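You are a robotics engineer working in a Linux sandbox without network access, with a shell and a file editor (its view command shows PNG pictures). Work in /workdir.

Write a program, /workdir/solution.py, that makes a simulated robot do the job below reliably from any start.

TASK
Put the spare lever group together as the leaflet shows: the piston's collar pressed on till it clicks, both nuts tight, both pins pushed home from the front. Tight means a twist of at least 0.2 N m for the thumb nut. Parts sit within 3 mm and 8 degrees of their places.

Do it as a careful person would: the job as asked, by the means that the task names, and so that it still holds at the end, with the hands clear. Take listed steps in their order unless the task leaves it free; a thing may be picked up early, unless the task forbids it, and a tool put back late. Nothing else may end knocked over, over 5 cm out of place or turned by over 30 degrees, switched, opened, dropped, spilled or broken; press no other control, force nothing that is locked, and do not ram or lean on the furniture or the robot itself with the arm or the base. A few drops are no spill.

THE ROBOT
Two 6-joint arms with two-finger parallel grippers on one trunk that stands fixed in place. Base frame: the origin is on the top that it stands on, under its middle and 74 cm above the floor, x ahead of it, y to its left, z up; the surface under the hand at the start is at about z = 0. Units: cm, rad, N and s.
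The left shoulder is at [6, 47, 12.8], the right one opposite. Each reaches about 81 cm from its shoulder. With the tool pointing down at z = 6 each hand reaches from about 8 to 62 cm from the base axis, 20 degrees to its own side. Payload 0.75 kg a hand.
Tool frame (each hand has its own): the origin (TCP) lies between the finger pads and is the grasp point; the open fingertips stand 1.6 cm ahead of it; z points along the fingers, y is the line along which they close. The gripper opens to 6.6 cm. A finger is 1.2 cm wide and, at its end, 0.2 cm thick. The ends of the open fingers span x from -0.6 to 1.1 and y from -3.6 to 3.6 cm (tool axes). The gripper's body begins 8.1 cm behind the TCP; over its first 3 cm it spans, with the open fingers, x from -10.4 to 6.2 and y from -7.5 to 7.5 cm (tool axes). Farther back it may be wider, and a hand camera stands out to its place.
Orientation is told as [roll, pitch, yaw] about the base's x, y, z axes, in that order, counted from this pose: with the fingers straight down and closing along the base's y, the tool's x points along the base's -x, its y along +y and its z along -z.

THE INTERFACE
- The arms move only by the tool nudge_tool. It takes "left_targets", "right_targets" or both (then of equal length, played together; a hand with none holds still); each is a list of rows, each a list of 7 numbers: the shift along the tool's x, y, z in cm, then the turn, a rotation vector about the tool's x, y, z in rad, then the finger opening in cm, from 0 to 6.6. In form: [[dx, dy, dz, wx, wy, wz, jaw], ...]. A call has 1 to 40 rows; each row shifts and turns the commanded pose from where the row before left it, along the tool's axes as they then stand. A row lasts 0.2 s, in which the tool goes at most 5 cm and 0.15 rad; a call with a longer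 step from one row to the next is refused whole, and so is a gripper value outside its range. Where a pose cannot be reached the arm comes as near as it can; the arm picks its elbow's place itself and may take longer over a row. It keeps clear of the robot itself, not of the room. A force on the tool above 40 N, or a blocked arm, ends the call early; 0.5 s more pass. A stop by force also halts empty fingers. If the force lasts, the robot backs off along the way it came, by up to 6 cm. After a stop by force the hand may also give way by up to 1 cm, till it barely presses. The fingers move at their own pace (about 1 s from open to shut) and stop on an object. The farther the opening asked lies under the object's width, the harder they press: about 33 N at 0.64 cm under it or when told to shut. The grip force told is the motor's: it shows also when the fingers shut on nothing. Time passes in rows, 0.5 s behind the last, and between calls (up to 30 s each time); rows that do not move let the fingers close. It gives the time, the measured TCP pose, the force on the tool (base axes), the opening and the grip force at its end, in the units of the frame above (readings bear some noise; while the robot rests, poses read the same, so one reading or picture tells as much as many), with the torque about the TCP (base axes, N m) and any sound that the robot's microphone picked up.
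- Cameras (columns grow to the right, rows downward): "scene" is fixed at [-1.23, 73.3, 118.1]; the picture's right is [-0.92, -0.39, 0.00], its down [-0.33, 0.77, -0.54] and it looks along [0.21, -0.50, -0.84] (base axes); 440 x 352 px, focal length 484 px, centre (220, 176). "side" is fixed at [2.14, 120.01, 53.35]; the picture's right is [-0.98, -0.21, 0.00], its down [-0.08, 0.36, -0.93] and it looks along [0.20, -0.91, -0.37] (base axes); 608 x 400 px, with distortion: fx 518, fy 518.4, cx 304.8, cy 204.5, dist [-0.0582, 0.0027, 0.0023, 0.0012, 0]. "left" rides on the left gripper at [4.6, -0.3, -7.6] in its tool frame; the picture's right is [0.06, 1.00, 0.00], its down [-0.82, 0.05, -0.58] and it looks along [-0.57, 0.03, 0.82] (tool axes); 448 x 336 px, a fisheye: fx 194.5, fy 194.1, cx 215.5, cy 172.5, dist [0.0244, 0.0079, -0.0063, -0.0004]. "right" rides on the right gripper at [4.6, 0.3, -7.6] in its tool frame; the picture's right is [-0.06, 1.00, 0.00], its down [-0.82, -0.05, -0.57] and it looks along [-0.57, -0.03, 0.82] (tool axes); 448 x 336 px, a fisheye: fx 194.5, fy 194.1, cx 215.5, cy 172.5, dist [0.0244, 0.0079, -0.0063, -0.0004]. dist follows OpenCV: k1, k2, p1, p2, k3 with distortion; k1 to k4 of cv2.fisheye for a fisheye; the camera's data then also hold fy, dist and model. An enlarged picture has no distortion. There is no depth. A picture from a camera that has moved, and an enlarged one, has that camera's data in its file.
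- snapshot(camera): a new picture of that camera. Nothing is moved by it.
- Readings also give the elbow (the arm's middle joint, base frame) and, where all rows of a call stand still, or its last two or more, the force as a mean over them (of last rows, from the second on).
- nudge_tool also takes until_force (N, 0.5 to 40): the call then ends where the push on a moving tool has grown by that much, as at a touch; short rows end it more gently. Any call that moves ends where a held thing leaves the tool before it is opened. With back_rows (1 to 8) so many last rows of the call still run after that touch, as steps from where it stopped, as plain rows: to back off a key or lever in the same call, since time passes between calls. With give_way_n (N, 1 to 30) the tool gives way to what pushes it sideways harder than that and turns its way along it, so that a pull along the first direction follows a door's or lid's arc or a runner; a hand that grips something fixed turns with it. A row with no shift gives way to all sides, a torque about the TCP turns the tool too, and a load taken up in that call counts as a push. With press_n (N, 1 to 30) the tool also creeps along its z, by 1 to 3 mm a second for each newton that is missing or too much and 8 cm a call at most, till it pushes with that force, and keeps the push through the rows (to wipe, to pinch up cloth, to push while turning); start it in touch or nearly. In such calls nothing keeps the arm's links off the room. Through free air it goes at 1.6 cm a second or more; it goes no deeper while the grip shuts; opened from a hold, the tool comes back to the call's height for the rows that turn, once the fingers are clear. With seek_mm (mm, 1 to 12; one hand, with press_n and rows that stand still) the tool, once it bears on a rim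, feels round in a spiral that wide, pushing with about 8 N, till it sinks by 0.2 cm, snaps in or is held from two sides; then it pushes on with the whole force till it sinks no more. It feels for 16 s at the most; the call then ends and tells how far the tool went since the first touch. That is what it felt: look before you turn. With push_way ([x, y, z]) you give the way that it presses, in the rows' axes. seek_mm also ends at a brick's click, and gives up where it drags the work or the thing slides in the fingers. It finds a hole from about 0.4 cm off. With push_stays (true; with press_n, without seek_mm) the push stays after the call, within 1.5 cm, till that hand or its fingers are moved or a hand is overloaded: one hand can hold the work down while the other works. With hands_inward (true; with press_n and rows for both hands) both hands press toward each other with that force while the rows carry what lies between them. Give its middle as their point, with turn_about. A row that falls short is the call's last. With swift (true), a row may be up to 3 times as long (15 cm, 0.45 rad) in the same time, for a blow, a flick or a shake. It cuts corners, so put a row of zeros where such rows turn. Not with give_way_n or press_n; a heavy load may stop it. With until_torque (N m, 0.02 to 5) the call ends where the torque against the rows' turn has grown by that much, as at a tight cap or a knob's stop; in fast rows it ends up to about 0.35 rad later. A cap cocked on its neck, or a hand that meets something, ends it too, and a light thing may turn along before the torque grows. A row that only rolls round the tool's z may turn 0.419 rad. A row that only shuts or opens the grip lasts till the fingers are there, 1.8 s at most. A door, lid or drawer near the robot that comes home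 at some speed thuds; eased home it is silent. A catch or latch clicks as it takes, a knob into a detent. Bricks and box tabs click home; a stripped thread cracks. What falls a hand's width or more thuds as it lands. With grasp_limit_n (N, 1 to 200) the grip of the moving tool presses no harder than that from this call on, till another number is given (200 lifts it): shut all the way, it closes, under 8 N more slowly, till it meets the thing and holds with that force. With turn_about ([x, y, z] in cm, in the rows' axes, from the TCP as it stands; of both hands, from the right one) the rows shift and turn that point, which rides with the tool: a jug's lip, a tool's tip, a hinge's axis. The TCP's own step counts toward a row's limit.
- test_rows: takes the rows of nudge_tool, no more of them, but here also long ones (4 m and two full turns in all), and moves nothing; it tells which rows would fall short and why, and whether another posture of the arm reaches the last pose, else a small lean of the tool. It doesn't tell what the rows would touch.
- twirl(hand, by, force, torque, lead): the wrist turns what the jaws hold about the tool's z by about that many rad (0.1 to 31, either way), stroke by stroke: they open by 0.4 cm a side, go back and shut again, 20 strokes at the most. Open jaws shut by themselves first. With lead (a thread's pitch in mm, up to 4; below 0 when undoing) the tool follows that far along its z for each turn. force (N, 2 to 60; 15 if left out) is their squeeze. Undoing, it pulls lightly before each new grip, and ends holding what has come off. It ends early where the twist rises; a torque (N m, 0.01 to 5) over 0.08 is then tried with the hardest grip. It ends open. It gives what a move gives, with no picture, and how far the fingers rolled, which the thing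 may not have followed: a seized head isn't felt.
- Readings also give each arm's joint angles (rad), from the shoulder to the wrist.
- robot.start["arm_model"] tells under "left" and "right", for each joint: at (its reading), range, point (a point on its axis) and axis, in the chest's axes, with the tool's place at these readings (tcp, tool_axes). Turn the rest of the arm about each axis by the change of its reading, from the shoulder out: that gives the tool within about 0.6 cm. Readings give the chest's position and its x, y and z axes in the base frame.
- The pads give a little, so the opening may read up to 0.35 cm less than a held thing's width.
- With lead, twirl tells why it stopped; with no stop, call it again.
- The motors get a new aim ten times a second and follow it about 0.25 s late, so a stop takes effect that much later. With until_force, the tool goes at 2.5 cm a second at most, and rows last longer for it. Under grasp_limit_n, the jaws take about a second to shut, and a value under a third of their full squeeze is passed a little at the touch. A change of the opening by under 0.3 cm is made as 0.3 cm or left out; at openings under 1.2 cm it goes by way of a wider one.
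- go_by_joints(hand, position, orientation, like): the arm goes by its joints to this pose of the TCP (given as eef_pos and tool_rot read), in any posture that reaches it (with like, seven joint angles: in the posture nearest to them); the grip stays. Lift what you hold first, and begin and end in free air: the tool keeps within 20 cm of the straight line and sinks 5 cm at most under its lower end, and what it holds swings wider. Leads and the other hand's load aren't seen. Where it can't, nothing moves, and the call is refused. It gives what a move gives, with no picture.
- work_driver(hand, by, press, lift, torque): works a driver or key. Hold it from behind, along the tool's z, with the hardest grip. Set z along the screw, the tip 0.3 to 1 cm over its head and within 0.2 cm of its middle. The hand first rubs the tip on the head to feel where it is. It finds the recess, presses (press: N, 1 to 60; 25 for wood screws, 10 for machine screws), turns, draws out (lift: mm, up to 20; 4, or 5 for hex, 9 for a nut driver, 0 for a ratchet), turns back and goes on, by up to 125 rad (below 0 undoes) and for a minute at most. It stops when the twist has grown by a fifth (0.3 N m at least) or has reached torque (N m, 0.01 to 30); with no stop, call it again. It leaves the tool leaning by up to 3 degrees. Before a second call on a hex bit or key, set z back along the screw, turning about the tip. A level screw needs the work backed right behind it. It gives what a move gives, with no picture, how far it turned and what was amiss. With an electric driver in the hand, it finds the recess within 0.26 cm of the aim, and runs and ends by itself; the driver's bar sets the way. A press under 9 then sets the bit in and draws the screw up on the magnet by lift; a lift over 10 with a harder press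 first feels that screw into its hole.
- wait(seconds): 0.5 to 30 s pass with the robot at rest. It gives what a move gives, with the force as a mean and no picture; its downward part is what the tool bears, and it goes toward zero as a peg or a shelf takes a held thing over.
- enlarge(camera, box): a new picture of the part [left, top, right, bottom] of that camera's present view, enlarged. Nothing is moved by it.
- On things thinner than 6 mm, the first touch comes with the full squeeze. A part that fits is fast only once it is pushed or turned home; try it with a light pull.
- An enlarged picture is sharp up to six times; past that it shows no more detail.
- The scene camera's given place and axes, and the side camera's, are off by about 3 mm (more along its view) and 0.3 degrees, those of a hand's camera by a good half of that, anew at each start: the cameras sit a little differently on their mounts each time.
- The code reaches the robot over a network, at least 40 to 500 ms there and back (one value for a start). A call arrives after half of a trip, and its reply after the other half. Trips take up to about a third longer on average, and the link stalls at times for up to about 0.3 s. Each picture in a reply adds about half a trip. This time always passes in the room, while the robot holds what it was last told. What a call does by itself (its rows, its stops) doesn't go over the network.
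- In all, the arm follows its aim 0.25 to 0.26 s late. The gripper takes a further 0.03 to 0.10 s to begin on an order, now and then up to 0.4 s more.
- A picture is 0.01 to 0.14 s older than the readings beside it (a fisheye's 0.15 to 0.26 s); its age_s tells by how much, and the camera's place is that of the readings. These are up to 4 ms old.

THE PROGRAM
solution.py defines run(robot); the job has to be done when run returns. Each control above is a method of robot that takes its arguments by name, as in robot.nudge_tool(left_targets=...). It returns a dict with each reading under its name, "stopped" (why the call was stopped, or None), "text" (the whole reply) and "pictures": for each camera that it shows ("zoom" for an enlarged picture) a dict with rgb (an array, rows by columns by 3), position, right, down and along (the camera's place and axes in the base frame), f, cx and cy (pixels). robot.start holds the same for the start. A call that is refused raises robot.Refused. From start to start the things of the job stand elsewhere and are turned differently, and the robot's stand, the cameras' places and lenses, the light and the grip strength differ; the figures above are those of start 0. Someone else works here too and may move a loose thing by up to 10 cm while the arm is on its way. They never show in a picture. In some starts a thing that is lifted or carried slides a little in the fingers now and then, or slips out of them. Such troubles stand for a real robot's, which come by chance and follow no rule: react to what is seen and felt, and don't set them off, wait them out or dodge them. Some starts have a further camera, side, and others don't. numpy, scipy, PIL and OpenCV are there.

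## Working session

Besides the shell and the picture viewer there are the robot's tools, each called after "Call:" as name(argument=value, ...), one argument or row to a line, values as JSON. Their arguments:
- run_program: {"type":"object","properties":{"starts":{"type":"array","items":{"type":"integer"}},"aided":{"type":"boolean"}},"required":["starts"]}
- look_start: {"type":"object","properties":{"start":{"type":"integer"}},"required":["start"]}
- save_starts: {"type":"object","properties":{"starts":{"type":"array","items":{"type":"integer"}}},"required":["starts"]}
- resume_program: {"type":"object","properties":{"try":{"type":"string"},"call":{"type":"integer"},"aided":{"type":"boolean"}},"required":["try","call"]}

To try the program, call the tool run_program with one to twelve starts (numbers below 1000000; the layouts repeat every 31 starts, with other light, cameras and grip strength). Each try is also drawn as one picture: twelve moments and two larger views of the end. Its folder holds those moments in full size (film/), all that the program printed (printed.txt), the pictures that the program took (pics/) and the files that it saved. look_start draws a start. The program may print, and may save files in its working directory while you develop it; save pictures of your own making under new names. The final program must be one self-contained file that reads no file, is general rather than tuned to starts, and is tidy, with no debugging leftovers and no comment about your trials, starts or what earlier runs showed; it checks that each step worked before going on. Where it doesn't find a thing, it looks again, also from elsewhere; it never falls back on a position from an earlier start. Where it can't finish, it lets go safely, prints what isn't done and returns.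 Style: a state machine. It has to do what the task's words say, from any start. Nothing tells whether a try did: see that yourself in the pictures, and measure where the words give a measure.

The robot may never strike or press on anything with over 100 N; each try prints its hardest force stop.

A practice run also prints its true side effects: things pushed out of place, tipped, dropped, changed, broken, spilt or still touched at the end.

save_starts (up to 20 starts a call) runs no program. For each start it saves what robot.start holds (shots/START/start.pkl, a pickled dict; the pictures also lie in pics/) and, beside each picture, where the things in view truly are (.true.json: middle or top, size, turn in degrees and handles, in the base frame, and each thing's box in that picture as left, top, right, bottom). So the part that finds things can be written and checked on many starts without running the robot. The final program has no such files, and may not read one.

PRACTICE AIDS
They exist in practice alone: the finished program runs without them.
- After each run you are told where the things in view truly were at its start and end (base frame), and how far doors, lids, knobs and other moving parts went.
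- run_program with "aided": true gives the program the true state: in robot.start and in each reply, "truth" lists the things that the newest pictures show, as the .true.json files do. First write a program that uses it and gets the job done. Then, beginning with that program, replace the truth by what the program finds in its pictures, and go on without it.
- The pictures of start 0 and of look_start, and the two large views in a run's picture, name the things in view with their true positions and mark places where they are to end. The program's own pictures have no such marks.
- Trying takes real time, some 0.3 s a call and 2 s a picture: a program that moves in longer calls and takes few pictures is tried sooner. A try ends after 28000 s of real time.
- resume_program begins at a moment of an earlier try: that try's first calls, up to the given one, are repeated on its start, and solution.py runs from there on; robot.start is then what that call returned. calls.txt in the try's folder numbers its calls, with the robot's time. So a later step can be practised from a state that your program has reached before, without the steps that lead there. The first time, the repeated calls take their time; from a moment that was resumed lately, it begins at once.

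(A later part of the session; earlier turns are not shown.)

```bash
cd /workdir && cat src/f_arms.py src/g_plan.py
```

```text
# ---------------------------------------------------------------- the arms

UPPER_ARM, ELBOW_SET, FOREARM, HAND = 30.585, 0.1961, 30.0, 19.97
JOINT_LOW = np.array([-2.9, -1.6, ELBOW_SET + 0.62, -2.9, 0.3, -2.9])
JOINT_HIGH = np.array([2.9, 1.14, 2.9, 2.9, 2.12, 2.9])
JOINT_SLACK = np.array([0.1, 0.06, 0.18, 0.1, 0.06, 0.1])  # what is left beyond the limits that plans keep to
ELBOW_OUTWARD, WRIST_FROM_WAIST = 11.0, 10.0


def arm_frames(shoulder, q):
    """The tool's pose for these joint angles, with a point on each joint's axis and that axis."""
    waist = rot_z(q[0])
    forearm = waist @ rot_y(q[1] + q[2])
    elbow = shoulder + waist @ rot_y(q[1] + ELBOW_SET)[:, 2] * UPPER_ARM
    wrist = elbow + forearm[:, 2] * FOREARM
    rolled = forearm @ rot_z(q[3])
    R = rolled @ rot_y(q[4]) @ rot_z(q[5])
    return (frame(R, wrist + R[:, 2] * HAND), [shoulder, shoulder, elbow, wrist, wrist, wrist],
            [UP, waist[:, 1], waist[:, 1], forearm[:, 2], rolled[:, 1], R[:, 2]])


def arm_angles(shoulder, pose):
    """The joint angles for a pose, with the elbow up and the wrist bent forward; out of reach, the arm is straight."""
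    x, y, z = pose[:3, 3] - pose[:3, 2] * HAND - shoulder
    c = (x * x + y * y + z * z - UPPER_ARM ** 2 - FOREARM ** 2) / (2 * UPPER_ARM * FOREARM)
    bend = math.acos(min(1.0, max(-1.0, c)))
    waist = math.atan2(y, x)
    rise = math.atan2(math.hypot(x, y), z) - math.atan2(FOREARM * math.sin(bend), UPPER_ARM + FOREARM * math.cos(bend))
    N = (rot_z(waist) @ rot_y(rise + bend)).T @ pose[:3, :3]
    return np.array([waist, rise - ELBOW_SET, bend + ELBOW_SET, math.atan2(N[1, 2], N[0, 2]),
                     math.acos(min(1.0, max(-1.0, N[2, 2]))), math.atan2(N[2, 1], -N[2, 0])])


def wrist_reach(q):
    return UPPER_ARM * math.sin(q[1] + ELBOW_SET) + FOREARM * math.sin(q[1] + q[2])


def usual_band(q):
    """How far friction lets each joint trail its aim; at the shoulder that grows with the weight that it bears."""
    return np.radians([0.14, 0.21 + 0.0194 * wrist_reach(q), 0.43, 0.13, 0.22, 0.16])


class Arm:
    """An arm whose joints stand off their readings by `offsets`, and trail their `aim` by `friction` usual bands."""

    USUAL_SAG = np.radians([0.2, 0.4, 0.4, 0.2, 0.3, 0.2])

    def __init__(self, name, start, belief):
        self.name, self.belief = name, belief
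        self.shoulder = np.round(start["chest position"], 1) + start["arm_model"][name]["point"][1]
        self.offsets, self.slot = np.zeros(6), belief.enrol(self)
        belief.restart(self, np.diag([0.02, 0.015, 0.02, 0.045, 0.035, 0.035]) ** 2)
        self.jaw, self.held, self.grip_width, self.lane = JAW_MAX, None, 0.0, UP
        self.read(start)
        self.friction, self.drag_cov = np.ones(6), np.zeros((12, 12))
        self.drag_cov[6:, 6:] = np.diag([0.2, 0.08, 0.2, 0.2, 0.2, 0.2]) ** 2 + 0.1 ** 2
        self.forget_aim()
        self.camera = Camera(belief, name, start["pictures"][name], self)
        self.fingers = Node(belief, np.eye(4), spread(0.03, 0.03, 0.004, 0.004), self)

    def read(self, reply):
        roll, pitch, yaw = reply[self.name + "_tool_rot"]
        pose = frame(rot_z(yaw) @ rot_y(pitch) @ rot_x(roll) @ DOWNWARD, reply[self.name + "_eef_pos"])
        self.reading = arm_angles(self.shoulder, pose)
        self.width = reply[self.name + "_width"]
        self.force = np.array(reply.get(self.name + "_mean force", reply[self.name + "_wrist_force"]))
        self.moment = np.array(reply[self.name + "_moment"])

    @property
    def q(self):
        return self.reading + self.offsets

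    def band(self, q):
        return self.friction * usual_band(q)

    def pose_at(self, q):
        return arm_frames(self.shoulder, q)[0]

    def world(self):
        return self.pose_at(self.q)

    def slopes(self, point):
        slopes = np.zeros((6, len(self.belief.cov)))
        _, points, axes = arm_frames(self.shoulder, self.q)
        slopes[:, self.slot] = np.vstack([np.cross(axes, point - np.array(points)).T, np.transpose(axes)])
        return slopes

    def correct(self, step):
        self.offsets = self.offsets + step

    def excess(self, q):
        """The share of the slack that a posture uses up: at a joint, with the wrist over the waist or the elbow far out."""
        reading = q - self.offsets
        outward = UPPER_ARM * math.sin(q[1]) * math.sin(q[0]) * np.sign(self.shoulder[1])
        return max((np.maximum(JOINT_LOW - reading, reading - JOINT_HIGH) / JOINT_SLACK).max(),
                   (WRIST_FROM_WAIST - wrist_reach(q)) / 3, outward - ELBOW_OUTWARD)

    def reach(self, pose, slack=0.0):
        """The joint angles for a true pose, or None if they would use more than this share of the slack."""
        q = arm_angles(self.shoulder, pose)
        return q if self.excess(q) <= slack else None

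    def outline_at(self, q, width):
        """Points on the fingers, on the rest of the hand and along the arm's middle line, in the base frame."""
        pose, points, _ = arm_frames(self.shoulder, q)
        links = np.vstack([np.linspace(points[1], points[2], 7)[4:], np.linspace(points[2], points[3], 9)])
        return carry(pose, finger_points(width)), carry(pose, PALM_SKIN), links

    def solids(self):
        pose, points, _ = arm_frames(self.shoulder, self.q)
        solids = posed(pose, PALM + [block(-2.9, 2.5, -6.1, 6.1, -7.7, 1.6)])
        for a, b in ((points[1], points[2]), (points[2], points[3])):
            solids.append(column(5.0, -4.0, norm(b - a) + 3.0, at=frame(turn_onto(UP, unit(b - a)), a)))
        return solids

    def jacobian(self, point):
        return self.slopes(point)[:, self.slot]

    def forget_aim(self):
        """After a move that the robot ended itself, the aim is only known to lie within the band."""
        self.aim, self.way = self.reading.copy(), np.zeros(6)
        self.drag_cov[:6] = self.drag_cov[:, :6] = 0
        self.drag_cov[:6, :6] = np.diag(self.band(self.q) ** 2)

    def lose_aim(self):
        """After a move that fell short, the aim may be anywhere near."""
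        self.forget_aim()
        self.doubt_aim([3.0] * 6)

    def doubt_aim(self, degrees):
        self.drag_cov[:6, :6] += np.diag(np.radians(degrees) ** 2)

    def rows_through(self, postures, speed):
        """Rows along straight lines in joint space, with the aim of each joint that moves led by its friction."""
        here = self.reading
        aims = [self.pose_at(self.aim)]
        for q in postures:
            change = q - self.offsets - here
            self.way = np.sign(change) * (np.abs(change) > 3e-4)
            lead = self.way * self.band(q)
            for count in itertools.count(max(1, int(np.abs(change).max() / 0.14))):
                t = np.arange(1, count + 1) / count
                t = t if count < 4 or len(postures) > 4 else t - 0.1 * np.sin(2 * math.pi * t)
                leg = [self.pose_at(here + change * s + lead) for s in t]
                steps = [gap(a, b) for a, b in zip([self.pose_at(here + lead)] + leg, leg)]
                if all(norm(s[:3]) < speed and norm(s[3:]) < 0.135 for s in steps):
                    break
            aims, here = aims + leg, here + change
            self.aim = here + lead
        return rows_between(aims)

    def rows_to_rest(self):
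        """A row that takes the friction's lead out of the aim, so that the joints do not creep on."""
        led, self.aim = self.aim, self.reading.copy()
        return rows_between([self.pose_at(led), self.pose_at(self.aim)])

    def scatter(self):
        """The covariance by which the joints' aim differs from call to call."""
        back = np.linalg.inv(self.jacobian(self.world()[:3, 3]))
        return back @ spread(0.06, 0.06, 0.002, 0.002) @ back.T

    def book(self, far, free):
        """Learn from where the joints came to rest: each one that was driven trails its aim by its band."""
        scatter = self.scatter()
        self.drag_cov[:6, :6] += scatter * (0.08 if free else 0.4) + far * np.diag(self.USUAL_SAG ** 2)
        self.drag_cov[6:, 6:] += far * np.diag([0.12, 0.05, 0.12, 0.12, 0.12, 0.12]) ** 2
        driven = self.way != 0
        if driven.any():
            H = np.c_[np.eye(6), -np.diag(self.way * usual_band(self.q))][driven]
            gain = self.drag_cov @ H.T @ np.linalg.inv(H @ self.drag_cov @ H.T + scatter[driven][:, driven])
            step = gain @ (self.reading - self.aim + self.way * self.band(self.q))[driven]
            self.drag_cov -= gain @ H @ self.drag_cov
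            self.aim = self.aim + step[:6]
            self.friction = np.clip(self.friction + step[6:] * free, 0.4, 1.9)

    def step_toward(self, goal, point, way, along):
        """The posture that brings `point` surest onto its goal; friction holds the joints that are not driven.

        `along` is the error along `way` that is as bad as half a millimetre across it.
        """
        here = self.world()
        spot = carry(here, point)
        weights = np.zeros((6, 6))
        weights[:3, :3] = (EYE - np.outer(way, way)) / 0.05 + np.outer(way, way) / along
        weights[3:, 3:] = EYE / 0.009
        slopes = weights @ self.jacobian(spot)
        wanted = weights @ np.r_[carry(goal, point) - spot, gap(here, goal)[3:]]
        scatter, usual = self.scatter(), usual_band(self.q)
        shaken = np.clip(1 - 0.6 * self.band(self.q) / np.sqrt(np.diag(scatter)), 0, 1)
        options = []
        for used in itertools.product((False, True), repeat=6):
            used, change = np.array(used), np.zeros(6)
            change[used] = np.linalg.lstsq(slopes[:, used], wanted, rcond=None)[0]
            H = slopes @ (np.c_[np.eye(6), -np.diag(np.sign(change) * usual)] * used[:, None])
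            S = slopes * np.where(used, 1, shaken)
            doubt = np.trace(H @ self.drag_cov @ H.T + S @ scatter @ S.T)
            options.append((norm(slopes @ change - wanted) ** 2 + doubt, change))
        return self.q + min(options, key=lambda o: o[0])[1]


def rows_between(poses):
    """The rows that take the tool from the first pose through the others."""
    steps = []
    for a, b in zip(poses, poses[1:]):
        count = int(max(norm(gap(a, b)[:3]) / 4.8, norm(gap(a, b)[3:]) / 0.148)) + 1
        steps += [inv(blend(a, b, i / count)) @ blend(a, b, (i + 1) / count) for i in range(count)]
    return [[*map(float, s[:3, 3]), *map(float, rotvec(s[:3, :3]))] for s in steps]
# ---------------------------------------------------------------- grips

class Grip:
    """The tool's pose in a part's frame, the part's width there, and how much this grip is to be avoided."""

    def __init__(self, pose, width, cost):
        self.pose, self.width, self.cost = pose, width, cost


def pinch(point, width, lean, azimuth=0.0, depth=0.0, cost=0.0, at=np.eye(4), ends=PINCH):
    """A grip from above, leaning about the line along which the fingers close; their ends go `depth` past `point`."""
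    R = rot_z(azimuth) @ DOWNWARD @ rot_y(math.radians(lean))
    return Grip(at @ frame(R, point + R @ (depth * UP - ends)), width, cost)


def pokes(z, width, leans):
    """Poses of the open fingers in which the lower corners of their ends bear on a face at height z."""
    return [pinch((0, 0, z), width, lean, cost=(lean / 16) ** 2, ends=PINCH - (0.45 * np.clip(lean / 10, -1, 1), 0, 0))
            for lean in leans]


ON_ROLL_AXIS = PINCH * (0, 0, 1)


def grips_for(kind):
    def upright(z, width, leans=(0, 8, -8, 16, -16, 24, -24, 32, -32, -40), x=0.0, y=0.0, cost=0.0, depth=0.0, **more):
        return [pinch((x, y, z + (0 if depth else 0.45 * abs(math.sin(math.radians(lean))))), width, lean, depth=depth,
                      cost=cost + (lean / 30) ** 2, **more) for lean in leans]

    if kind is LINER:
        return upright(6.25, 6.0, depth=1.1)
    if kind is PISTON:
        return upright(11.45, 0.8) + [g for a in range(12) for g in upright(9.6, 1.6, azimuth=a * math.pi / 12, cost=0.6)]
    if kind in (SEAL, SPACER):
        return upright(0.25, 2 * kind.high[0])
    if kind is COLLAR:
        return upright(0.7, 2.7)
    if kind is NUT:
        return upright(0.6, 2.6, ends=ON_ROLL_AXIS)
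    if kind is COVER:
        return [g for y in np.arange(-3.5, 3.6, 0.5) for g in upright(
            0.25, 5.8, range(-45, 36, 5), y=y, azimuth=math.pi / 2, cost=(y / 2) ** 2)]
    if kind is LEVER:
        return [g for a in (0, math.pi) for g in upright(-0.3, 1.68, x=1.7, azimuth=a)]
    return [pinch((0, 0, 0.95), 1.38, sign * lean, depth=0.35, cost=((lean - 50) / 40) ** 2 + tip_hidden,
                  at=frame(rot_x(math.pi))) for lean in (75, 65, 55, 45, 30, 15) for sign, tip_hidden in ((-1, 0), (1, 0.7))]


def turns_of(kind, count=24):
    """The turns about its z that leave a part as it is."""
    return [flat(0, 0, 0, a) for a in np.linspace(0, 2 * math.pi, kind.symmetry or count, endpoint=False)]


# ---------------------------------------------------------------- postures and ways

FINGER_ROOM = np.tile(np.minimum(0.25 * (PINCH[2] - FINGER_SKIN[:, 2]), 1.2) + 0.1, 2)
LINK_RADIUS, FREE_AIR, TRAVEL_HEIGHTS = 4.5, 1.8, (17.5, 20.5, 24.0, 28.5)
NO_LOAD = np.zeros((0, 3))
BETWEEN_FINGERS = PINCH - np.outer(np.arange(0, 8, 1.5), UP)


def posture_cost(q):
    """Low for postures far from the joints' limits, above all from a straight elbow, with the forearm little rolled."""
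    near = np.minimum(q - JOINT_LOW, JOINT_HIGH - q) / (0.3, 0.2, 0.38, 0.3, 0.3, 0.4)
    return float(np.maximum(1 - near, 0) ** 2 @ (1, 1, 2.2, 1, 1, 1) + 0.03 * q[5] ** 2 + 0.2 * q[3] ** 2)


def link_clearance(arm, links, room):
    away = np.linalg.norm(links[:, :2] - arm.shoulder[:2], axis=1) > 18
    return room.distance(links[away], 10.0).min() - LINK_RADIUS if away.any() else 5.0


def elbow_room(arm, q, width, room, own=None):
    """The least share of the room that each part of the hand would like; `own` is the thing between the fingers."""
    fingers, palm, links = arm.outline_at(q, width)
    shares = [(room.distance(fingers, 2.0) / FINGER_ROOM).min(), room.distance(palm, 3.0).min() / 2.5,
              link_clearance(arm, links, room) / 2.5]
    return min(shares + ([own.distance(palm, 1.5).min() / 1.0] if own else []))


def clearance(arm, q, width, room, load):
    fingers, palm, links = arm.outline_at(q, width)
    points = np.vstack([fingers[::3], palm, carry(arm.pose_at(q), np.vstack([load, BETWEEN_FINGERS]))])
    return min(room.distance(points).min(), link_clearance(arm, links, room) + 1.0)


def leaned_into_reach(arm, tool, pivot):
    """The posture for a pose, with the hand leaning about `pivot`, toward the shoulder or away from it, if it has to."""
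    axis = unit(np.cross(pivot - arm.shoulder, UP)) * np.sign(norm((pivot - arm.shoulder)[:2]) - 32)
    for lean in np.radians(np.arange(0, 39, 1.5)):
        q = arm.reach(shift(*pivot) @ frame(rot(axis * lean)) @ shift(*-pivot) @ tool)
        if q is not None:
            return q
    return None


def way_out(arm, tool, back, width, room, load=NO_LOAD, rise=0.0):
    """Postures from a pose out into free air: straight by `back`, then up by `rise` at least. None if there is no way."""
    way = [arm.reach(shift(*back * t) @ tool, 0.8) for t in np.linspace(0, 1, int(norm(back) / 1.5) + 2)]
    if any(q is None for q in way):
        return None
    tool = shift(*back) @ tool
    hanging = carry(tool, np.vstack([load, PINCH]))
    pivot = np.r_[carry(tool, PINCH)[:2], hanging[:, 2].min()]
    for height in np.arange(1.5, 26, 1.5):
        q = leaned_into_reach(arm, shift(z=height) @ tool, pivot + UP * height)
        if q is None or elbow_room(arm, q, width, room) < 0.15:
            return None
        way.append(q)
        if height >= rise and clearance(arm, q, width, room, load) >= FREE_AIR:
            return way
    return None


class Stand:
    """How an arm stands to hold a part at some pose: the part's turn, the way out from there, and the cost."""

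    def __init__(self, turn, way, cost):
        self.turn, self.way, self.cost = turn, way, cost


def best_stand(arm, pose, kind, grip, back, width, room, loaded, limit=9.0, slack=0.0):
    """The best way to hold a part of this kind at `pose` with this grip, or None."""
    options = []
    for turn in turns_of(kind):
        q, drawn_back = (arm.reach(shift(*back * t) @ pose @ turn @ grip.pose, slack) for t in (0, 1))
        if q is not None and drawn_back is not None:
            options.append((max(posture_cost(q), posture_cost(drawn_back)), q, turn))
    own = Room(posed(pose, kind.solids), table=False)
    load = carry(inv(grip.pose), kind.points) if loaded else NO_LOAD
    rated = []
    for cost, q, turn in sorted(options, key=lambda o: o[0]):
        if cost < min([limit] + [r[0] + 0.3 for r in rated]):
            share = elbow_room(arm, q, width, room, own)
            if share > 0.25:
                rated.append((cost + 4 * max(0.0, 1 - share) ** 2, turn))
    for cost, turn in sorted(rated, key=lambda r: r[0])[:4]:
        way = cost < limit and way_out(arm, pose @ turn @ grip.pose, back, width, room, load)
        if way and any(way_up(arm, way[-1], width, room, load, height, 1.8) for height in TRAVEL_HEIGHTS[1:3]):
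            return Stand(turn, way, cost)
    return None


def lowest(arm, q, load):
    return carry(arm.pose_at(q), np.vstack([load, PINCH]))[:, 2].min()


def lifted(arm, q, load, height):
    """The posture with the hand straight above, leaning if it has to, and all that hangs above `height`."""
    tool, rise = arm.pose_at(q), height - lowest(arm, q, load)
    above = leaned_into_reach(arm, shift(z=rise) @ tool, carry(tool, PINCH) + UP * rise) if rise > 0 else q
    return swung_up(arm, q, load, height) if above is None or np.abs(above - q).max() > 1.0 else above


def swung_up(arm, q, load, height):
    """The posture with the arm swung up about the shoulder till all that hangs is above `height`."""
    q = q.copy()
    while lowest(arm, q, load) < height and q[1] > JOINT_LOW[1] + 0.3:
        q[1] -= 0.03
        q[4] = min(q[4] + 0.03, max(q[4], JOINT_HIGH[4] - 0.05))
        if q[1] + q[2] > 2.2:
            q[2] -= 0.03
            q[4] = min(q[4] + 0.03, JOINT_HIGH[4] - 0.05)
    return q


def free_way(arm, postures, width, room, load, margin):
    """Whether straight lines in joint space through these postures keep clear by `margin`, or less near the ends."""
    ends = [(arm.pose_at(q)[:3, 3], clearance(arm, q, width, room, load) - 0.4) for q in (postures[0], postures[-1])]
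    slack = max(0.3, arm.excess(postures[0]), arm.excess(postures[-1]))
    for a, b in zip(postures, postures[1:]):
        count = int(np.abs((b - a) * (55, 55, 40, 20, 20, 12)).max() / 2.0) + 1
        for t in np.arange(1, count + 1) / count:
            q = a + (b - a) * t
            wanted = min([margin] + [spare + 0.2 * norm(arm.pose_at(q)[:3, 3] - end) for end, spare in ends])
            if arm.excess(q) > slack + 0.01 or clearance(arm, q, width, room, load) < wanted:
                return False
    return True


def way_up(arm, q, width, room, load, height, margin):
    """Postures from `q` in free air up to a height, by a step aside if something overhangs. None if there is no way."""
    def climbs():
        yield [lifted(arm, q, load, height)]
        yield [swung_up(arm, q, load, height)]
        for distance, angle in itertools.product((3, 6, 10), np.arange(8) * math.pi / 4):
            aside = arm.reach(shift(*rot_z(angle)[:, 0] * distance + UP * 1.5) @ arm.pose_at(q))
            if aside is not None:
                yield [aside, lifted(arm, aside, load, height)]

    for stops in climbs():
        if (arm.excess(stops[-1]) <= max(0.3, arm.excess(q)) and clearance(arm, stops[-1], width, room, load) > margin
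                and free_way(arm, [q, *stops], width, room, load, margin)):
            return stops
    return None


def route(arm, goal, width, room, load):
    """The postures up and over the top of what stands on the table, and those down to `goal`; None if there is no way."""
    start = arm.q
    if norm(arm.pose_at(start)[:3, 3] - arm.pose_at(goal)[:3, 3]) < 7 and free_way(arm, [start, goal], width, room, load, 3.0):
        return [], [goal]
    for margin, height in itertools.product((3.0, 1.5), TRAVEL_HEIGHTS):
        up = way_up(arm, start, width, room, load, height, margin)
        down = up and way_up(arm, goal, width, room, load, height, margin)
        for pull in (0, 0.3, 0.6) if down else ():
            drawn = [np.clip(swung_up(arm, q + (0, -pull, pull, 0, 0, 0), load, height), JOINT_LOW, JOINT_HIGH)
                     for q in (up[-1], down[-1]) if pull]
            if free_way(arm, [up[-1], *drawn, down[-1]], width, room, load, margin):
                return [*up, *drawn, down[-1]], [*down[:-1], goal]
    return None
```

```bash
cd /workdir && cat src/h_moves.py src/h_views.py src/i_cell.py
```

```text
# ---------------------------------------------------------------- planning to move a part

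RELAY_COST = 2.0


class Place:
    """Where a part is to rest: a pose on `holder`, or on the table if there is none.

    The part comes along `axis` from `back` cm away and is let go `drop` cm before it is there.
    `gates` are the distances on that way at which it meets an opening.
    """

    def __init__(self, holder, pose, back, drop=0.05, gates=(), axis=UP):
        self.holder, self.pose, self.back, self.drop, self.gates, self.axis = holder, pose, back, drop, gates, axis

    def way(self):
        return self.holder.world()[:3, :3] @ self.axis if self.holder else self.axis

    def world(self, distance=0.0):
        return shift(*self.way() * distance) @ (self.holder.world() @ self.pose if self.holder else self.pose)

    def has_entered(self, pose):
        """Whether a part at this pose is past the first gate."""
        off = (pose - self.world())[:3, 3]
        along = off @ self.way()
        return bool(self.gates) and along < self.gates[0] - 0.3 and norm(off - along * self.way()) < 0.8


class Move:
    """An arm and a grip to bring a part to a place, with how the arm stands to take it."""

    def __init__(self, arm, grip, place, take, cost):
        self.arm, self.grip, self.place, self.take, self.cost = arm, grip, place, take, cost


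def wide_for(grip):
    return min(grip.width + 1.4, JAW_MAX)


def loose_for(grip):
    return min(grip.width + 0.7, JAW_MAX)


def way_off(kind, pose, grip, berth):
    """The straight way by which a part is taken up; the open fingers come by it too."""
    if berth:
        return berth.way() * max(1.0, float((berth.world(berth.back) - pose)[:3, 3] @ berth.way()))
    ends = carry(pose @ grip.pose, PINCH)[2]
    return UP * max(1.0, carry(pose, kind.points)[:, 2].max() - ends + 0.7)


def stand_to_take(arm, kind, pose, grip, room, berth, limit):
    return best_stand(arm, pose, kind, grip, way_off(kind, pose, grip, berth), wide_for(grip), room, True, limit)


def stand_to_leave(arm, kind, place, grip, room, limit, slack=0.0):
    back = place.way() * (place.back - place.drop)
    return best_stand(arm, place.world(place.drop), kind, grip, back, loose_for(grip), room, True, limit, slack)


def best_move(kind, pose, berth, place, rooms, shunned, limit=9.0):
    """The best way for one of the arms in `rooms` to bring a part from `pose` to its place; None if there is none.

    Grips like those of the `shunned` moves cost more.
    """
    best = None
    for grip, (arm, room) in itertools.product(sorted(grips_for(kind), key=lambda g: g.cost), rooms.items()):
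        cost = grip.cost + sum(move.arm is arm and norm(gap(move.grip.pose, grip.pose)[3:]) < 0.2 for move in shunned)
        left = (best.cost if best else limit) - cost
        leave = left > 0 and stand_to_leave(arm, kind, place, grip, room, left)
        take = leave and stand_to_take(arm, kind, pose, grip, room, berth, left - leave.cost)
        if take:
            best = Move(arm, grip, place, take, cost + take.cost + leave.cost)
    return best


def free_spots(kind, rest, room, toward):
    """Places on the table for a part in this pose of `rest`, the roomiest and nearest to `toward` first."""
    yaws = np.arange(8) * math.pi / 4 if kind in (PIN, LEVER) else np.arange(4) * math.pi / 4 if kind.symmetry else [0.0]
    above = Room([], table=False)
    above.back, above.size, above.clutter = room.back, room.size, room.clutter
    rated = []
    for x, y, yaw in itertools.product(np.arange(8, 48, 2.5), np.arange(-30, 31, 2.5), yaws):
        pose = flat(x, y, 0, yaw) @ rest
        free = above.distance(carry(pose, kind.points[::4]), 6.0).min()
        if free > 2.0:
            rated.append((0.08 * norm(pose[:2, 3] - toward) + 0.25 * (6.0 - free) ** 1.5, pose))
    return [Place(None, pose, 1.5) for _, pose in sorted(rated, key=lambda r: r[0])]


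def first_move(thing, place, rooms, shunned):
    """The move that brings a thing to its place, or else to a spot on the table from which that can be done."""
    kind, pose = thing.kind, thing.world()
    best = best_move(kind, pose, thing.berth, place, rooms, shunned)
    cost = best.cost if best else math.inf
    if cost < 3.0:
        return best
    spots = free_spots(kind, rest_of(kind), next(iter(rooms.values())), np.array([18.0, 0.0]))
    tried = []
    for spot in spots:
        if len(tried) >= (4 if cost < math.inf else 24):
            break
        if all(norm(gap(spot.pose, other) * (1, 1, 1, 8, 8, 8)) > 6 for other in tried):
            tried.append(spot.pose)
            first = best_move(kind, pose, thing.berth, spot, rooms, shunned, min(9.0, cost - RELAY_COST))
            second = first and best_move(kind, spot.pose, None, place, rooms, shunned, min(9.0, cost - RELAY_COST - first.cost))
            if second:
                best, cost = first, first.cost + second.cost + RELAY_COST
    return best


# ---------------------------------------------------------------- what stands out from the table

def grid(*ranges):
    return np.stack(np.meshgrid(*(np.arange(*r) for r in ranges), indexing="ij"), -1).astype(float)


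WORK_AREA = grid((2, 56.1, 0.5), (-52, 52.1, 0.5), (0, 1)).reshape(-1, 3)
TALLEST = 19.5  # of the things on the table, but for boards and walls


def hues(rgb):
    """How green, how warm and how bright each pixel is."""
    r, g, b = np.log(cv2.GaussianBlur(rgb.astype(np.float32), (0, 0), 0.6) + 3).transpose(2, 0, 1)
    return np.dstack([g - (r + b) / 2, r - b, g])


class View:
    """A picture, with the pixels that show the bare table, dark things, and anything but the robot."""

    def __init__(self, picture, camera, robot_solids):
        self.picture, self.camera = picture, camera
        self.reading = camera.holder and camera.holder.reading.copy()
        self.open = ~self.covered(robot_solids, 2)
        if camera.holder:
            tips = picture.project(carry(inv(camera.pose), [PINCH + (0, s * camera.holder.width / 2, 0) for s in (-1, 1)]))
            v, u = np.indices(self.open.shape)
            margin = 0.03 * picture.f[0]
            between = (u > tips[0, 0] + margin) & (u < tips[1, 0] - margin) & (v < picture.centre[1] + 0.5 * picture.f[0])
            self.open &= between | (v < tips[:, 1].min() - margin)
        hue = hues(picture.rgb)
        if camera.table_hue is None:
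            seen = self.sample(hue, WORK_AREA[::7])[self.sample(self.open, WORK_AREA[::7])]
            near = (seen[:, 0] > 0.07) & (seen[:, 0] < 0.25) & (seen[:, 1] < 0.8)
            for _ in range(3):
                camera.table_hue = np.median(seen[near], 0) if near.any() else None
                near = near.any() and (np.abs(seen - camera.table_hue) < (0.05, 0.12, 0.6)).all(1)
        off = hue - (9.0 if camera.table_hue is None else camera.table_hue)
        unlike = (off[..., 0] / 0.06) ** 2 + (off[..., 1] / 0.16) ** 2
        like = ((unlike < 0.5) & (np.abs(off[..., 2]) < 0.7)).astype(np.float32)
        shade = cv2.GaussianBlur(off[..., 2].astype(np.float32) * like, (0, 0), 9) / (cv2.GaussianBlur(like, (0, 0), 9) + 0.01)
        lighter = off[..., 2] - shade
        self.table = unlike + (lighter / 0.42) ** 2 < 1
        self.dark = ~self.table & (lighter < -0.1) & (off[..., 1] < 0.3 + 0.3 * lighter ** 2)

    def pose(self):
        """Where the camera was, by what is known now."""
        arm = self.camera.holder
        return arm.pose_at(self.reading + arm.offsets) @ self.camera.pose if arm else self.camera.pose

    def sample(self, image, points):
        """The image's values at points of the base frame; zero for those outside the picture."""
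        local = carry(inv(self.pose()), points)
        uv = self.picture.project(local)
        inside = self.picture.shows(uv, 1) & (local[..., 2] > 1)
        u, v = np.moveaxis(np.round(uv * inside[..., None]).astype(int), -1, 0)
        return image[v, u] * inside.reshape(inside.shape + (1,) * (image.ndim - 2))

    def covered(self, solids, margin):
        """The pixels that these solids cover."""
        image, back = np.zeros(self.picture.rgb.shape[:2], np.uint8), inv(self.pose())
        for solid in solids:
            points = carry(back, solid_skin(solid, 3.0))
            uv = self.picture.project(points[points[:, 2] > 0.2 * np.linalg.norm(points, axis=1)])
            if len(uv) > 2:
                cv2.fillConvexPoly(image, cv2.convexHull(np.round(uv).astype(np.int32)), 1)
        return cv2.dilate(image, np.ones((2 * margin + 1,) * 2)) > 0

    def marks(self, kind):
        """The pixels that may show a part of this kind."""
        if kind in (SEAL, NUT):
            return self.dark
        return ~self.table & ~self.dark if kind is SPACER else ~self.table

    def lacks(self, thing):
        """Whether the bare table shows where a thing is believed to stand."""
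        points = thing.points()
        seen = self.sample(self.open, points)
        bare = self.sample(cv2.erode(self.table.astype(np.uint8), np.ones((3, 3))) > 0, points)
        return seen.mean() > 0.5 and bare[seen].mean() > (0.15 if thing.kind in (HEAD, BOARD) else 0.5)

    def likely_poses(self, kind, rest, spots, taken, count):
        """Poses at which a thing in its pose of `rest` is all marked, with little that is marked round its foot."""
        marks, usable = self.marks(kind), self.open & ~taken
        play = max(1, round(0.3 * self.picture.f[0] / max(self.pose()[2, 3], 40.0)))
        wide = cv2.dilate(marks.astype(np.uint8), np.ones((2 * play + 1,) * 2)) > 0
        body = carry(rest, kind.points)
        inner = body[np.random.default_rng(0).permutation(len(body))[:60]]
        foot = body[body[:, 2] < body[:, 2].min() + 1.3] * (1, 1, 0)
        ways = np.array([rot_z(a)[:, 0] for a in np.arange(24) * math.pi / 12])
        rim = np.array([foot[r > r.max() - 0.02].mean(0) for r in ways @ foot.T]) + ways
        upright = rest[2, 2] > 0.99
        span = 0.0 if upright and kind.symmetry != 1 and kind is not COVER else math.pi * (1 if kind is COVER else 2)
        spots = spots[::1 if kind.radius < 10 else 3]
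        spots = spots[self.sample(wide & usable, spots + inner[np.argmin(np.linalg.norm(inner, axis=1))])]
        eye, rated = self.pose()[:3, 3], []
        for yaw in np.arange(0, span + 0.01, 1.1 / min(kind.radius, 11.0)):
            R, here = rot_z(yaw).T, spots
            for point in inner[:12] @ R:
                here = here[~self.sample(self.open & ~wide, here + point)]
            here = here[self.sample(usable, here[:, None] + inner[:12] @ R).mean(1) > 0.6]
            sight = eye - here
            facing = -(sight @ (ways @ R).T) * body[:, 2].max() < sight[:, 2:]
            bare = (self.sample(usable & ~marks, here[:, None] + rim @ R) & facing).sum(1) / facing.sum(1)
            here, bare = here[bare > 0.35], bare[bare > 0.35]
            seen = self.sample(usable, here[:, None] + inner @ R)
            filled = (self.sample(wide, here[:, None] + inner @ R) & seen).sum(1) / (seen.sum(1) + 0.5)
            score = filled ** 4 * bare
            rated += [(score[i], flat(*here[i], yaw) @ rest) for i in np.argsort(-score)[:20 if span else 400]]
        picked = []
        for score, pose in sorted(rated, key=lambda r: -r[0]):
            if len(picked) < count and score > 0.3 and all(
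                    np.linalg.norm(carry(pose, inner) - carry(other, inner), axis=1).mean() > max(2.2, 0.4 * kind.radius)
                    for other in picked):
                picked.append(pose)
        return picked

    def overlap(self, kind, pose, others):
        """How well the marked pixels at and round a thing match its outline, from 0 to 1."""
        eye, body = self.pose()[:3, 3], carry(pose, kind.points)
        shadow = eye + (body - eye) * eye[2] / np.maximum(eye[2] - body[:, 2:], 5.0)
        pitch = max(0.15, np.ptp(shadow, axis=0).max() / 90)
        spots = grid(*((low - 1.5, high + 1.5, pitch) for low, high in zip(shadow.min(0)[:2], shadow.max(0))), (0, 1))[:, :, 0]
        local = carry(inv(pose), spots.reshape(-1, 3))
        inside = np.any([s.hides(carry(inv(pose), eye), local, 1.01) for s in kind.body], 0).reshape(spots.shape[:2])
        near = (ndimage.distance_transform_edt(~inside) * pitch < 1.3) & self.sample(self.open & ~others, spots)
        marked = self.sample(self.marks(kind), spots) & near
        return (inside & marked).sum() / max((inside & near | marked).sum(), 1)


class Unsurveyed:
    """Before the table has been seen, something tall may stand anywhere on it."""

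    @staticmethod
    def distance(points):
        return outside(points[:, 2] - TALLEST, 14.0 - points[:, 0])


class Clutter:
    """The things that are no part of the job, as the space that no view shows to be empty."""

    LOW, HIGH = np.array([4.0, -66.0, 0.0]), np.array([74.0, 66.0, 29.0])

    def __init__(self, views, known):
        cells = grid(*zip(self.LOW, self.HIGH))
        empty = np.zeros(cells.shape[:3], bool)
        for view in views:
            bare = ndimage.distance_transform_edt(view.table & view.open) / view.picture.f[0]
            empty |= view.sample(bare, cells) * np.linalg.norm(cells - view.pose()[:3, 3], axis=-1) > 0.6
        foreign = sum(view.sample(~view.table & view.open & ~view.covered(known, 3), cells[:, :, 0]) * 1 for view in views)
        apart = Room(known, table=False).distance(cells[:, :, 0].reshape(-1, 3)).reshape(foreign.shape) > 2.0
        foot = ndimage.binary_opening(~empty[:, :, 0] & (foreign >= 2) & apart, np.ones((2, 2)))
        standing = foot[:, :, None] & (np.cumsum(empty, 2) == 0)
        walls = ndimage.maximum_filter(ndimage.uniform_filter(foot * 1.0, 19, mode="nearest") > 0.88, 25)
        towers = ndimage.binary_opening(standing[:, :, 9] & ~walls, np.ones((4, 4)))
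        overhang = (ndimage.distance_transform_edt(~towers) < 5.5) & towers.any() & apart
        hanging = ndimage.binary_opening(~empty & overhang[:, :, None] & (cells[..., 2] > 8), np.ones((2, 2, 2)))
        self.solid = standing & walls[:, :, None] | (standing | hanging) & (cells[..., 2] <= TALLEST)
        self.field = ndimage.distance_transform_edt(~self.solid) - 0.5

    def distance(self, points):
        inside = np.clip(points, self.LOW, self.HIGH - 1)
        near = ndimage.map_coordinates(self.field, (inside - self.LOW).T, order=1)
        return np.maximum(near, np.hypot(np.maximum(near, 0), np.linalg.norm(points - inside, axis=1)) - 0.01)
# ---------------------------------------------------------------- the robot and its table

STILL = [0.0] * 6
BODY_MARGIN = 3.3  # the robot keeps its hands about this far from its own body


class Trouble(Exception):
    """A step did not go as meant."""


class Cell:
    """The robot with what is known of the things before it: moving, looking and gripping."""

    def __init__(self, robot):
        self.robot, self.belief = robot, Belief()
        self.arms = [Arm(name, robot.start, self.belief) for name in ("left", "right")]
        self.fixed_cameras = [Camera(self.belief, name, data) for name, data in robot.start["pictures"].items()
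                              if name not in ("left", "right")]
        self.things, self.clutter, self.snapped = [], Unsurveyed, False

    def add(self, kind):
        self.things.append(Thing(self.belief, kind))
        return self.things[-1]

    def other(self, arm):
        return self.arms[arm is self.arms[0]]

    def stands(self, margin=0.0):
        """The parts of the robot that stay where they are."""
        solids = [column(4.7 + margin, 0, 6), column(3.3 + margin, 6, 24)]
        for arm in self.arms:
            at = shift(*arm.shoulder[:2])
            solids += [column(10.5, 0, 0.9, at=at), column(6.5 + margin, 0, 8, at=at), column(5 + margin, 8, 18, at=at)]
        return solids

    def solids(self, without=()):
        """The solids of the things; one that is lost may still be where it was."""
        return [s for t in self.things if t.placed and t not in without for s in t.solids()]

    def room(self, arm, without=(), alone=False):
        """All that the arm has to keep clear of; `alone` takes the other arm to be out of the way."""
        others = [] if alone else self.other(arm).solids()
        return Room(self.stands(BODY_MARGIN) + self.solids([*without, arm.held]) + others, self.clutter)

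    # moving

    def note(self, reply):
        for arm in self.arms:
            arm.read(reply)
        heard = " ".join(line for line in reply["text"].splitlines() if line.startswith("heard"))
        self.snapped |= "snap" in heard or "click" in heard
        return reply

    def attempt(self, arm, rows, **options):
        """Play rows, with the jaw as it is where they do not set it; tells why the robot stopped, if it did."""
        for first in range(0, len(rows), 40):
            targets = [(row + [arm.jaw])[:7] for row in rows[first:first + 40]]
            reply = self.note(self.robot.nudge_tool(**{arm.name + "_targets": targets}, **options))
            if reply["stopped"]:
                arm.forget_aim()
                return reply["stopped"]
            if "out of reach" in reply["text"]:
                arm.lose_aim()
                return "fell short"
        return ""

    def play(self, arm, rows, **options):
        stopped = self.attempt(arm, rows, **options)
        if stopped:
            raise Trouble(f"the {arm.name} arm {stopped}")

    def drive(self, arm, postures, speed, free=True):
        """Move through postures at `speed` cm a row; unless the way is `free`, a shortfall is taken as a touch."""
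        before = arm.q
        self.play(arm, arm.rows_through(postures, speed) + [STILL])
        far, short = np.abs(arm.q - before).max(), gap(arm.world(), arm.pose_at(postures[-1]))
        if norm(short[:3]) > 3.0 or norm(short[3:]) > 0.15:
            arm.lose_aim()
            raise Trouble(f"the {arm.name} arm did not get there")
        if free or norm(short[:3]) < 0.35:
            arm.book(far, free)
        self.belief.loosen(arm, np.eye(6) * 1e-6 * min(1.0, far / 0.5 + 0.01))

    def load_of(self, arm):
        return carry(arm.held.pose, arm.held.kind.points) if arm.held else NO_LOAD

    def route(self, arm, goal):
        return route(arm, goal, max(arm.width, arm.jaw), self.room(arm), self.load_of(arm))

    def travel(self, arm, goal, on_top=None):
        """Go to a posture in free air; `on_top` is called before the way down."""
        legs = self.route(arm, goal)
        if legs is None:
            raise Trouble(f"no free way for the {arm.name} arm")
        for postures, speed, then in zip(legs, (3.2, 2.5), (on_top, None)):
            postures = [b for a, b in zip([arm.q, *postures], postures) if np.abs(b - a).max() > 0.01]
            if postures:
                self.drive(arm, postures, speed)
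            if then:
                then(arm)

    def miss(self, arm, goal, point, way):
        """How far `point` (in the tool's frame) is off its goal across and along `way`, and the turn that is left."""
        here = arm.world()
        off = carry(goal, point) - carry(here, point)
        return norm(off - way * (off @ way)), float(off @ way), norm(gap(here, goal)[3:])

    def step(self, arm, goal, point, way, along, speed, free):
        q = arm.reach(goal, 1.0)
        if q is None:
            raise Trouble(f"out of the {arm.name} arm's reach")
        if np.abs(q - arm.q).max() < 0.05:
            q = arm.step_toward(goal, point, way, along)
        self.drive(arm, [q], speed, free)

    def settle(self, arm, goal, point=PINCH, way=-UP, tolerance=0.08, slack=0.2, tries=5, speed=0.6):
        """Correct the tool's pose till `point` is within `tolerance` of its goal, and within `slack` along `way`."""
        for _ in range(tries):
            across, along, turn = self.miss(arm, goal, point, way)
            if across < tolerance and abs(along) < slack and turn < 0.012 + 0.05 * tolerance:
                break
            self.step(arm, goal, point, way, 0.6 * slack, speed, True)

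    def ease(self, arm, goal, step, point=PINCH):
        """Go straight to a pose in corrected steps, unless something holds the tool back; tells how far is left."""
        first, last = arm.world() @ shift(*point), goal @ shift(*point)
        line = last[:3, 3] - first[:3, 3]
        way, count = unit(line), max(1, int(math.ceil(norm(line) / step - 0.2)))
        for done in range(1, count + 3):
            pose = blend(first, last, min(1.0, done / count)) @ shift(*-np.array(point))
            self.step(arm, pose, point, way, 0.07, 0.35, False)
            short = self.miss(arm, pose, point, way)[1]
            if short > 0.45 or done >= count and short < 0.12:
                break
        return self.miss(arm, goal, point, way)[1]

    def shove(self, arm, way, distance):
        """Move the arm's aim straight on, whatever holds the tool; tells how far the tool went, or None if it was stopped."""
        before, aim = carry(arm.world(), PINCH), arm.pose_at(arm.aim + arm.offsets)
        goal = arm_angles(arm.shoulder, shift(*way * distance) @ aim) - arm.offsets
        rows = rows_between([arm.pose_at(q) for q in np.linspace(arm.aim, goal, int(abs(distance) / 0.2) + 2)])
        arm.aim = goal
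        stopped = self.attempt(arm, rows + [STILL] * 3)
        return None if stopped else float((carry(arm.world(), PINCH) - before) @ way)

    def set_jaw(self, arm, width, rows=1, **options):
        arm.jaw = float(np.clip(width, 0, JAW_MAX))
        self.play(arm, [STILL] * rows, **options)

    # looking

    def picture(self, camera, points=None, least=90):
        """A new picture; enlarged round these points, if there are any."""
        if points is None:
            return Picture(self.robot.snapshot(camera=camera.name)["pictures"][camera.name])
        lens = camera.lens
        uv = lens.project(carry(inv(camera.world()), points))
        low, high = uv.min(0) - 8, uv.max(0) + 8
        grow = np.maximum(least - (high - low), 0) / 2
        limits = ((lens.centre - (130, 170), lens.centre + (130, 110)) if lens.lens == "fisheye"
                  else ((0, 0), (lens.width, lens.height)))
        low = np.clip(low - grow, np.maximum(limits[0], 0), np.subtract(limits[1], least))
        high = np.clip(high + grow, low + least, limits[1])
        return Picture(self.robot.enlarge(camera=camera.name, box=[int(v) for v in (*low, *high)])["pictures"]["zoom"])

    def view(self, camera, points=None):
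        picture = self.picture(camera, points, 60)
        arms = [s for arm in self.arms if arm is not camera.holder for s in arm.solids()]
        return View(picture, camera, self.stands() + arms)

    def blockers(self, camera, thing):
        """What may hide a part of this thing from the camera, in the camera's axes."""
        back = inv(camera.world())
        found = []
        if camera.holder:
            found.append((inv(camera.pose), finger_body(camera.holder.width)))
        aim = carry(back, thing.middle())
        for other in self.things:
            spot = carry(back, other.middle())
            apart = math.acos(np.clip(unit(aim) @ unit(spot), -1, 1))
            sizes = sum(math.asin(min(1.0, t.kind.radius / norm(p))) for t, p in ((thing, aim), (other, spot)))
            if other is not thing and not other.lost and apart < sizes + 0.05:
                found.append((back @ other.world(), other.body()))
        return found

    def measure(self, picture, camera, thing, least=0.36, starts=()):
        """Fit a thing to the picture near where it is believed to be, and learn from that; None if it isn't there."""
        expected, blockers = self.belief.expect(camera, thing, thing.kind.radius), self.blockers(camera, thing)
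        fits = ([refine(picture, thing.body(), start, *expected[:2], blockers) for start in starts]
                or [locate(picture, thing.body(), *expected[:2], blockers)])
        fit = max(filter(None, fits), key=lambda f: f.score, default=None)
        if fit is None or fit.count < 20 or fit.score < least:
            return None
        off = gap(expected[0], fit.pose)
        if off @ np.linalg.solve(expected[1], off) > 40:
            return None
        self.belief.learn(expected, fit)
        return fit

    def measure_fingers(self, arm):
        """Learn how the camera sits on the hand from where it sees the fingertips."""
        tips = carry(arm.world(), [(x, y * (arm.width / 2 + 1.5), z) for x, z in ((-1.5, 0), (1.5, 1.6)) for y in (1, -1)])
        picture = self.picture(arm.camera, tips)
        expected = self.belief.expect(arm.camera, arm.fingers, 4.0)
        fit = locate(picture, finger_body(arm.width), *expected[:2])
        if fit and fit.score > 0.55:
            self.belief.learn(expected, fit)
```

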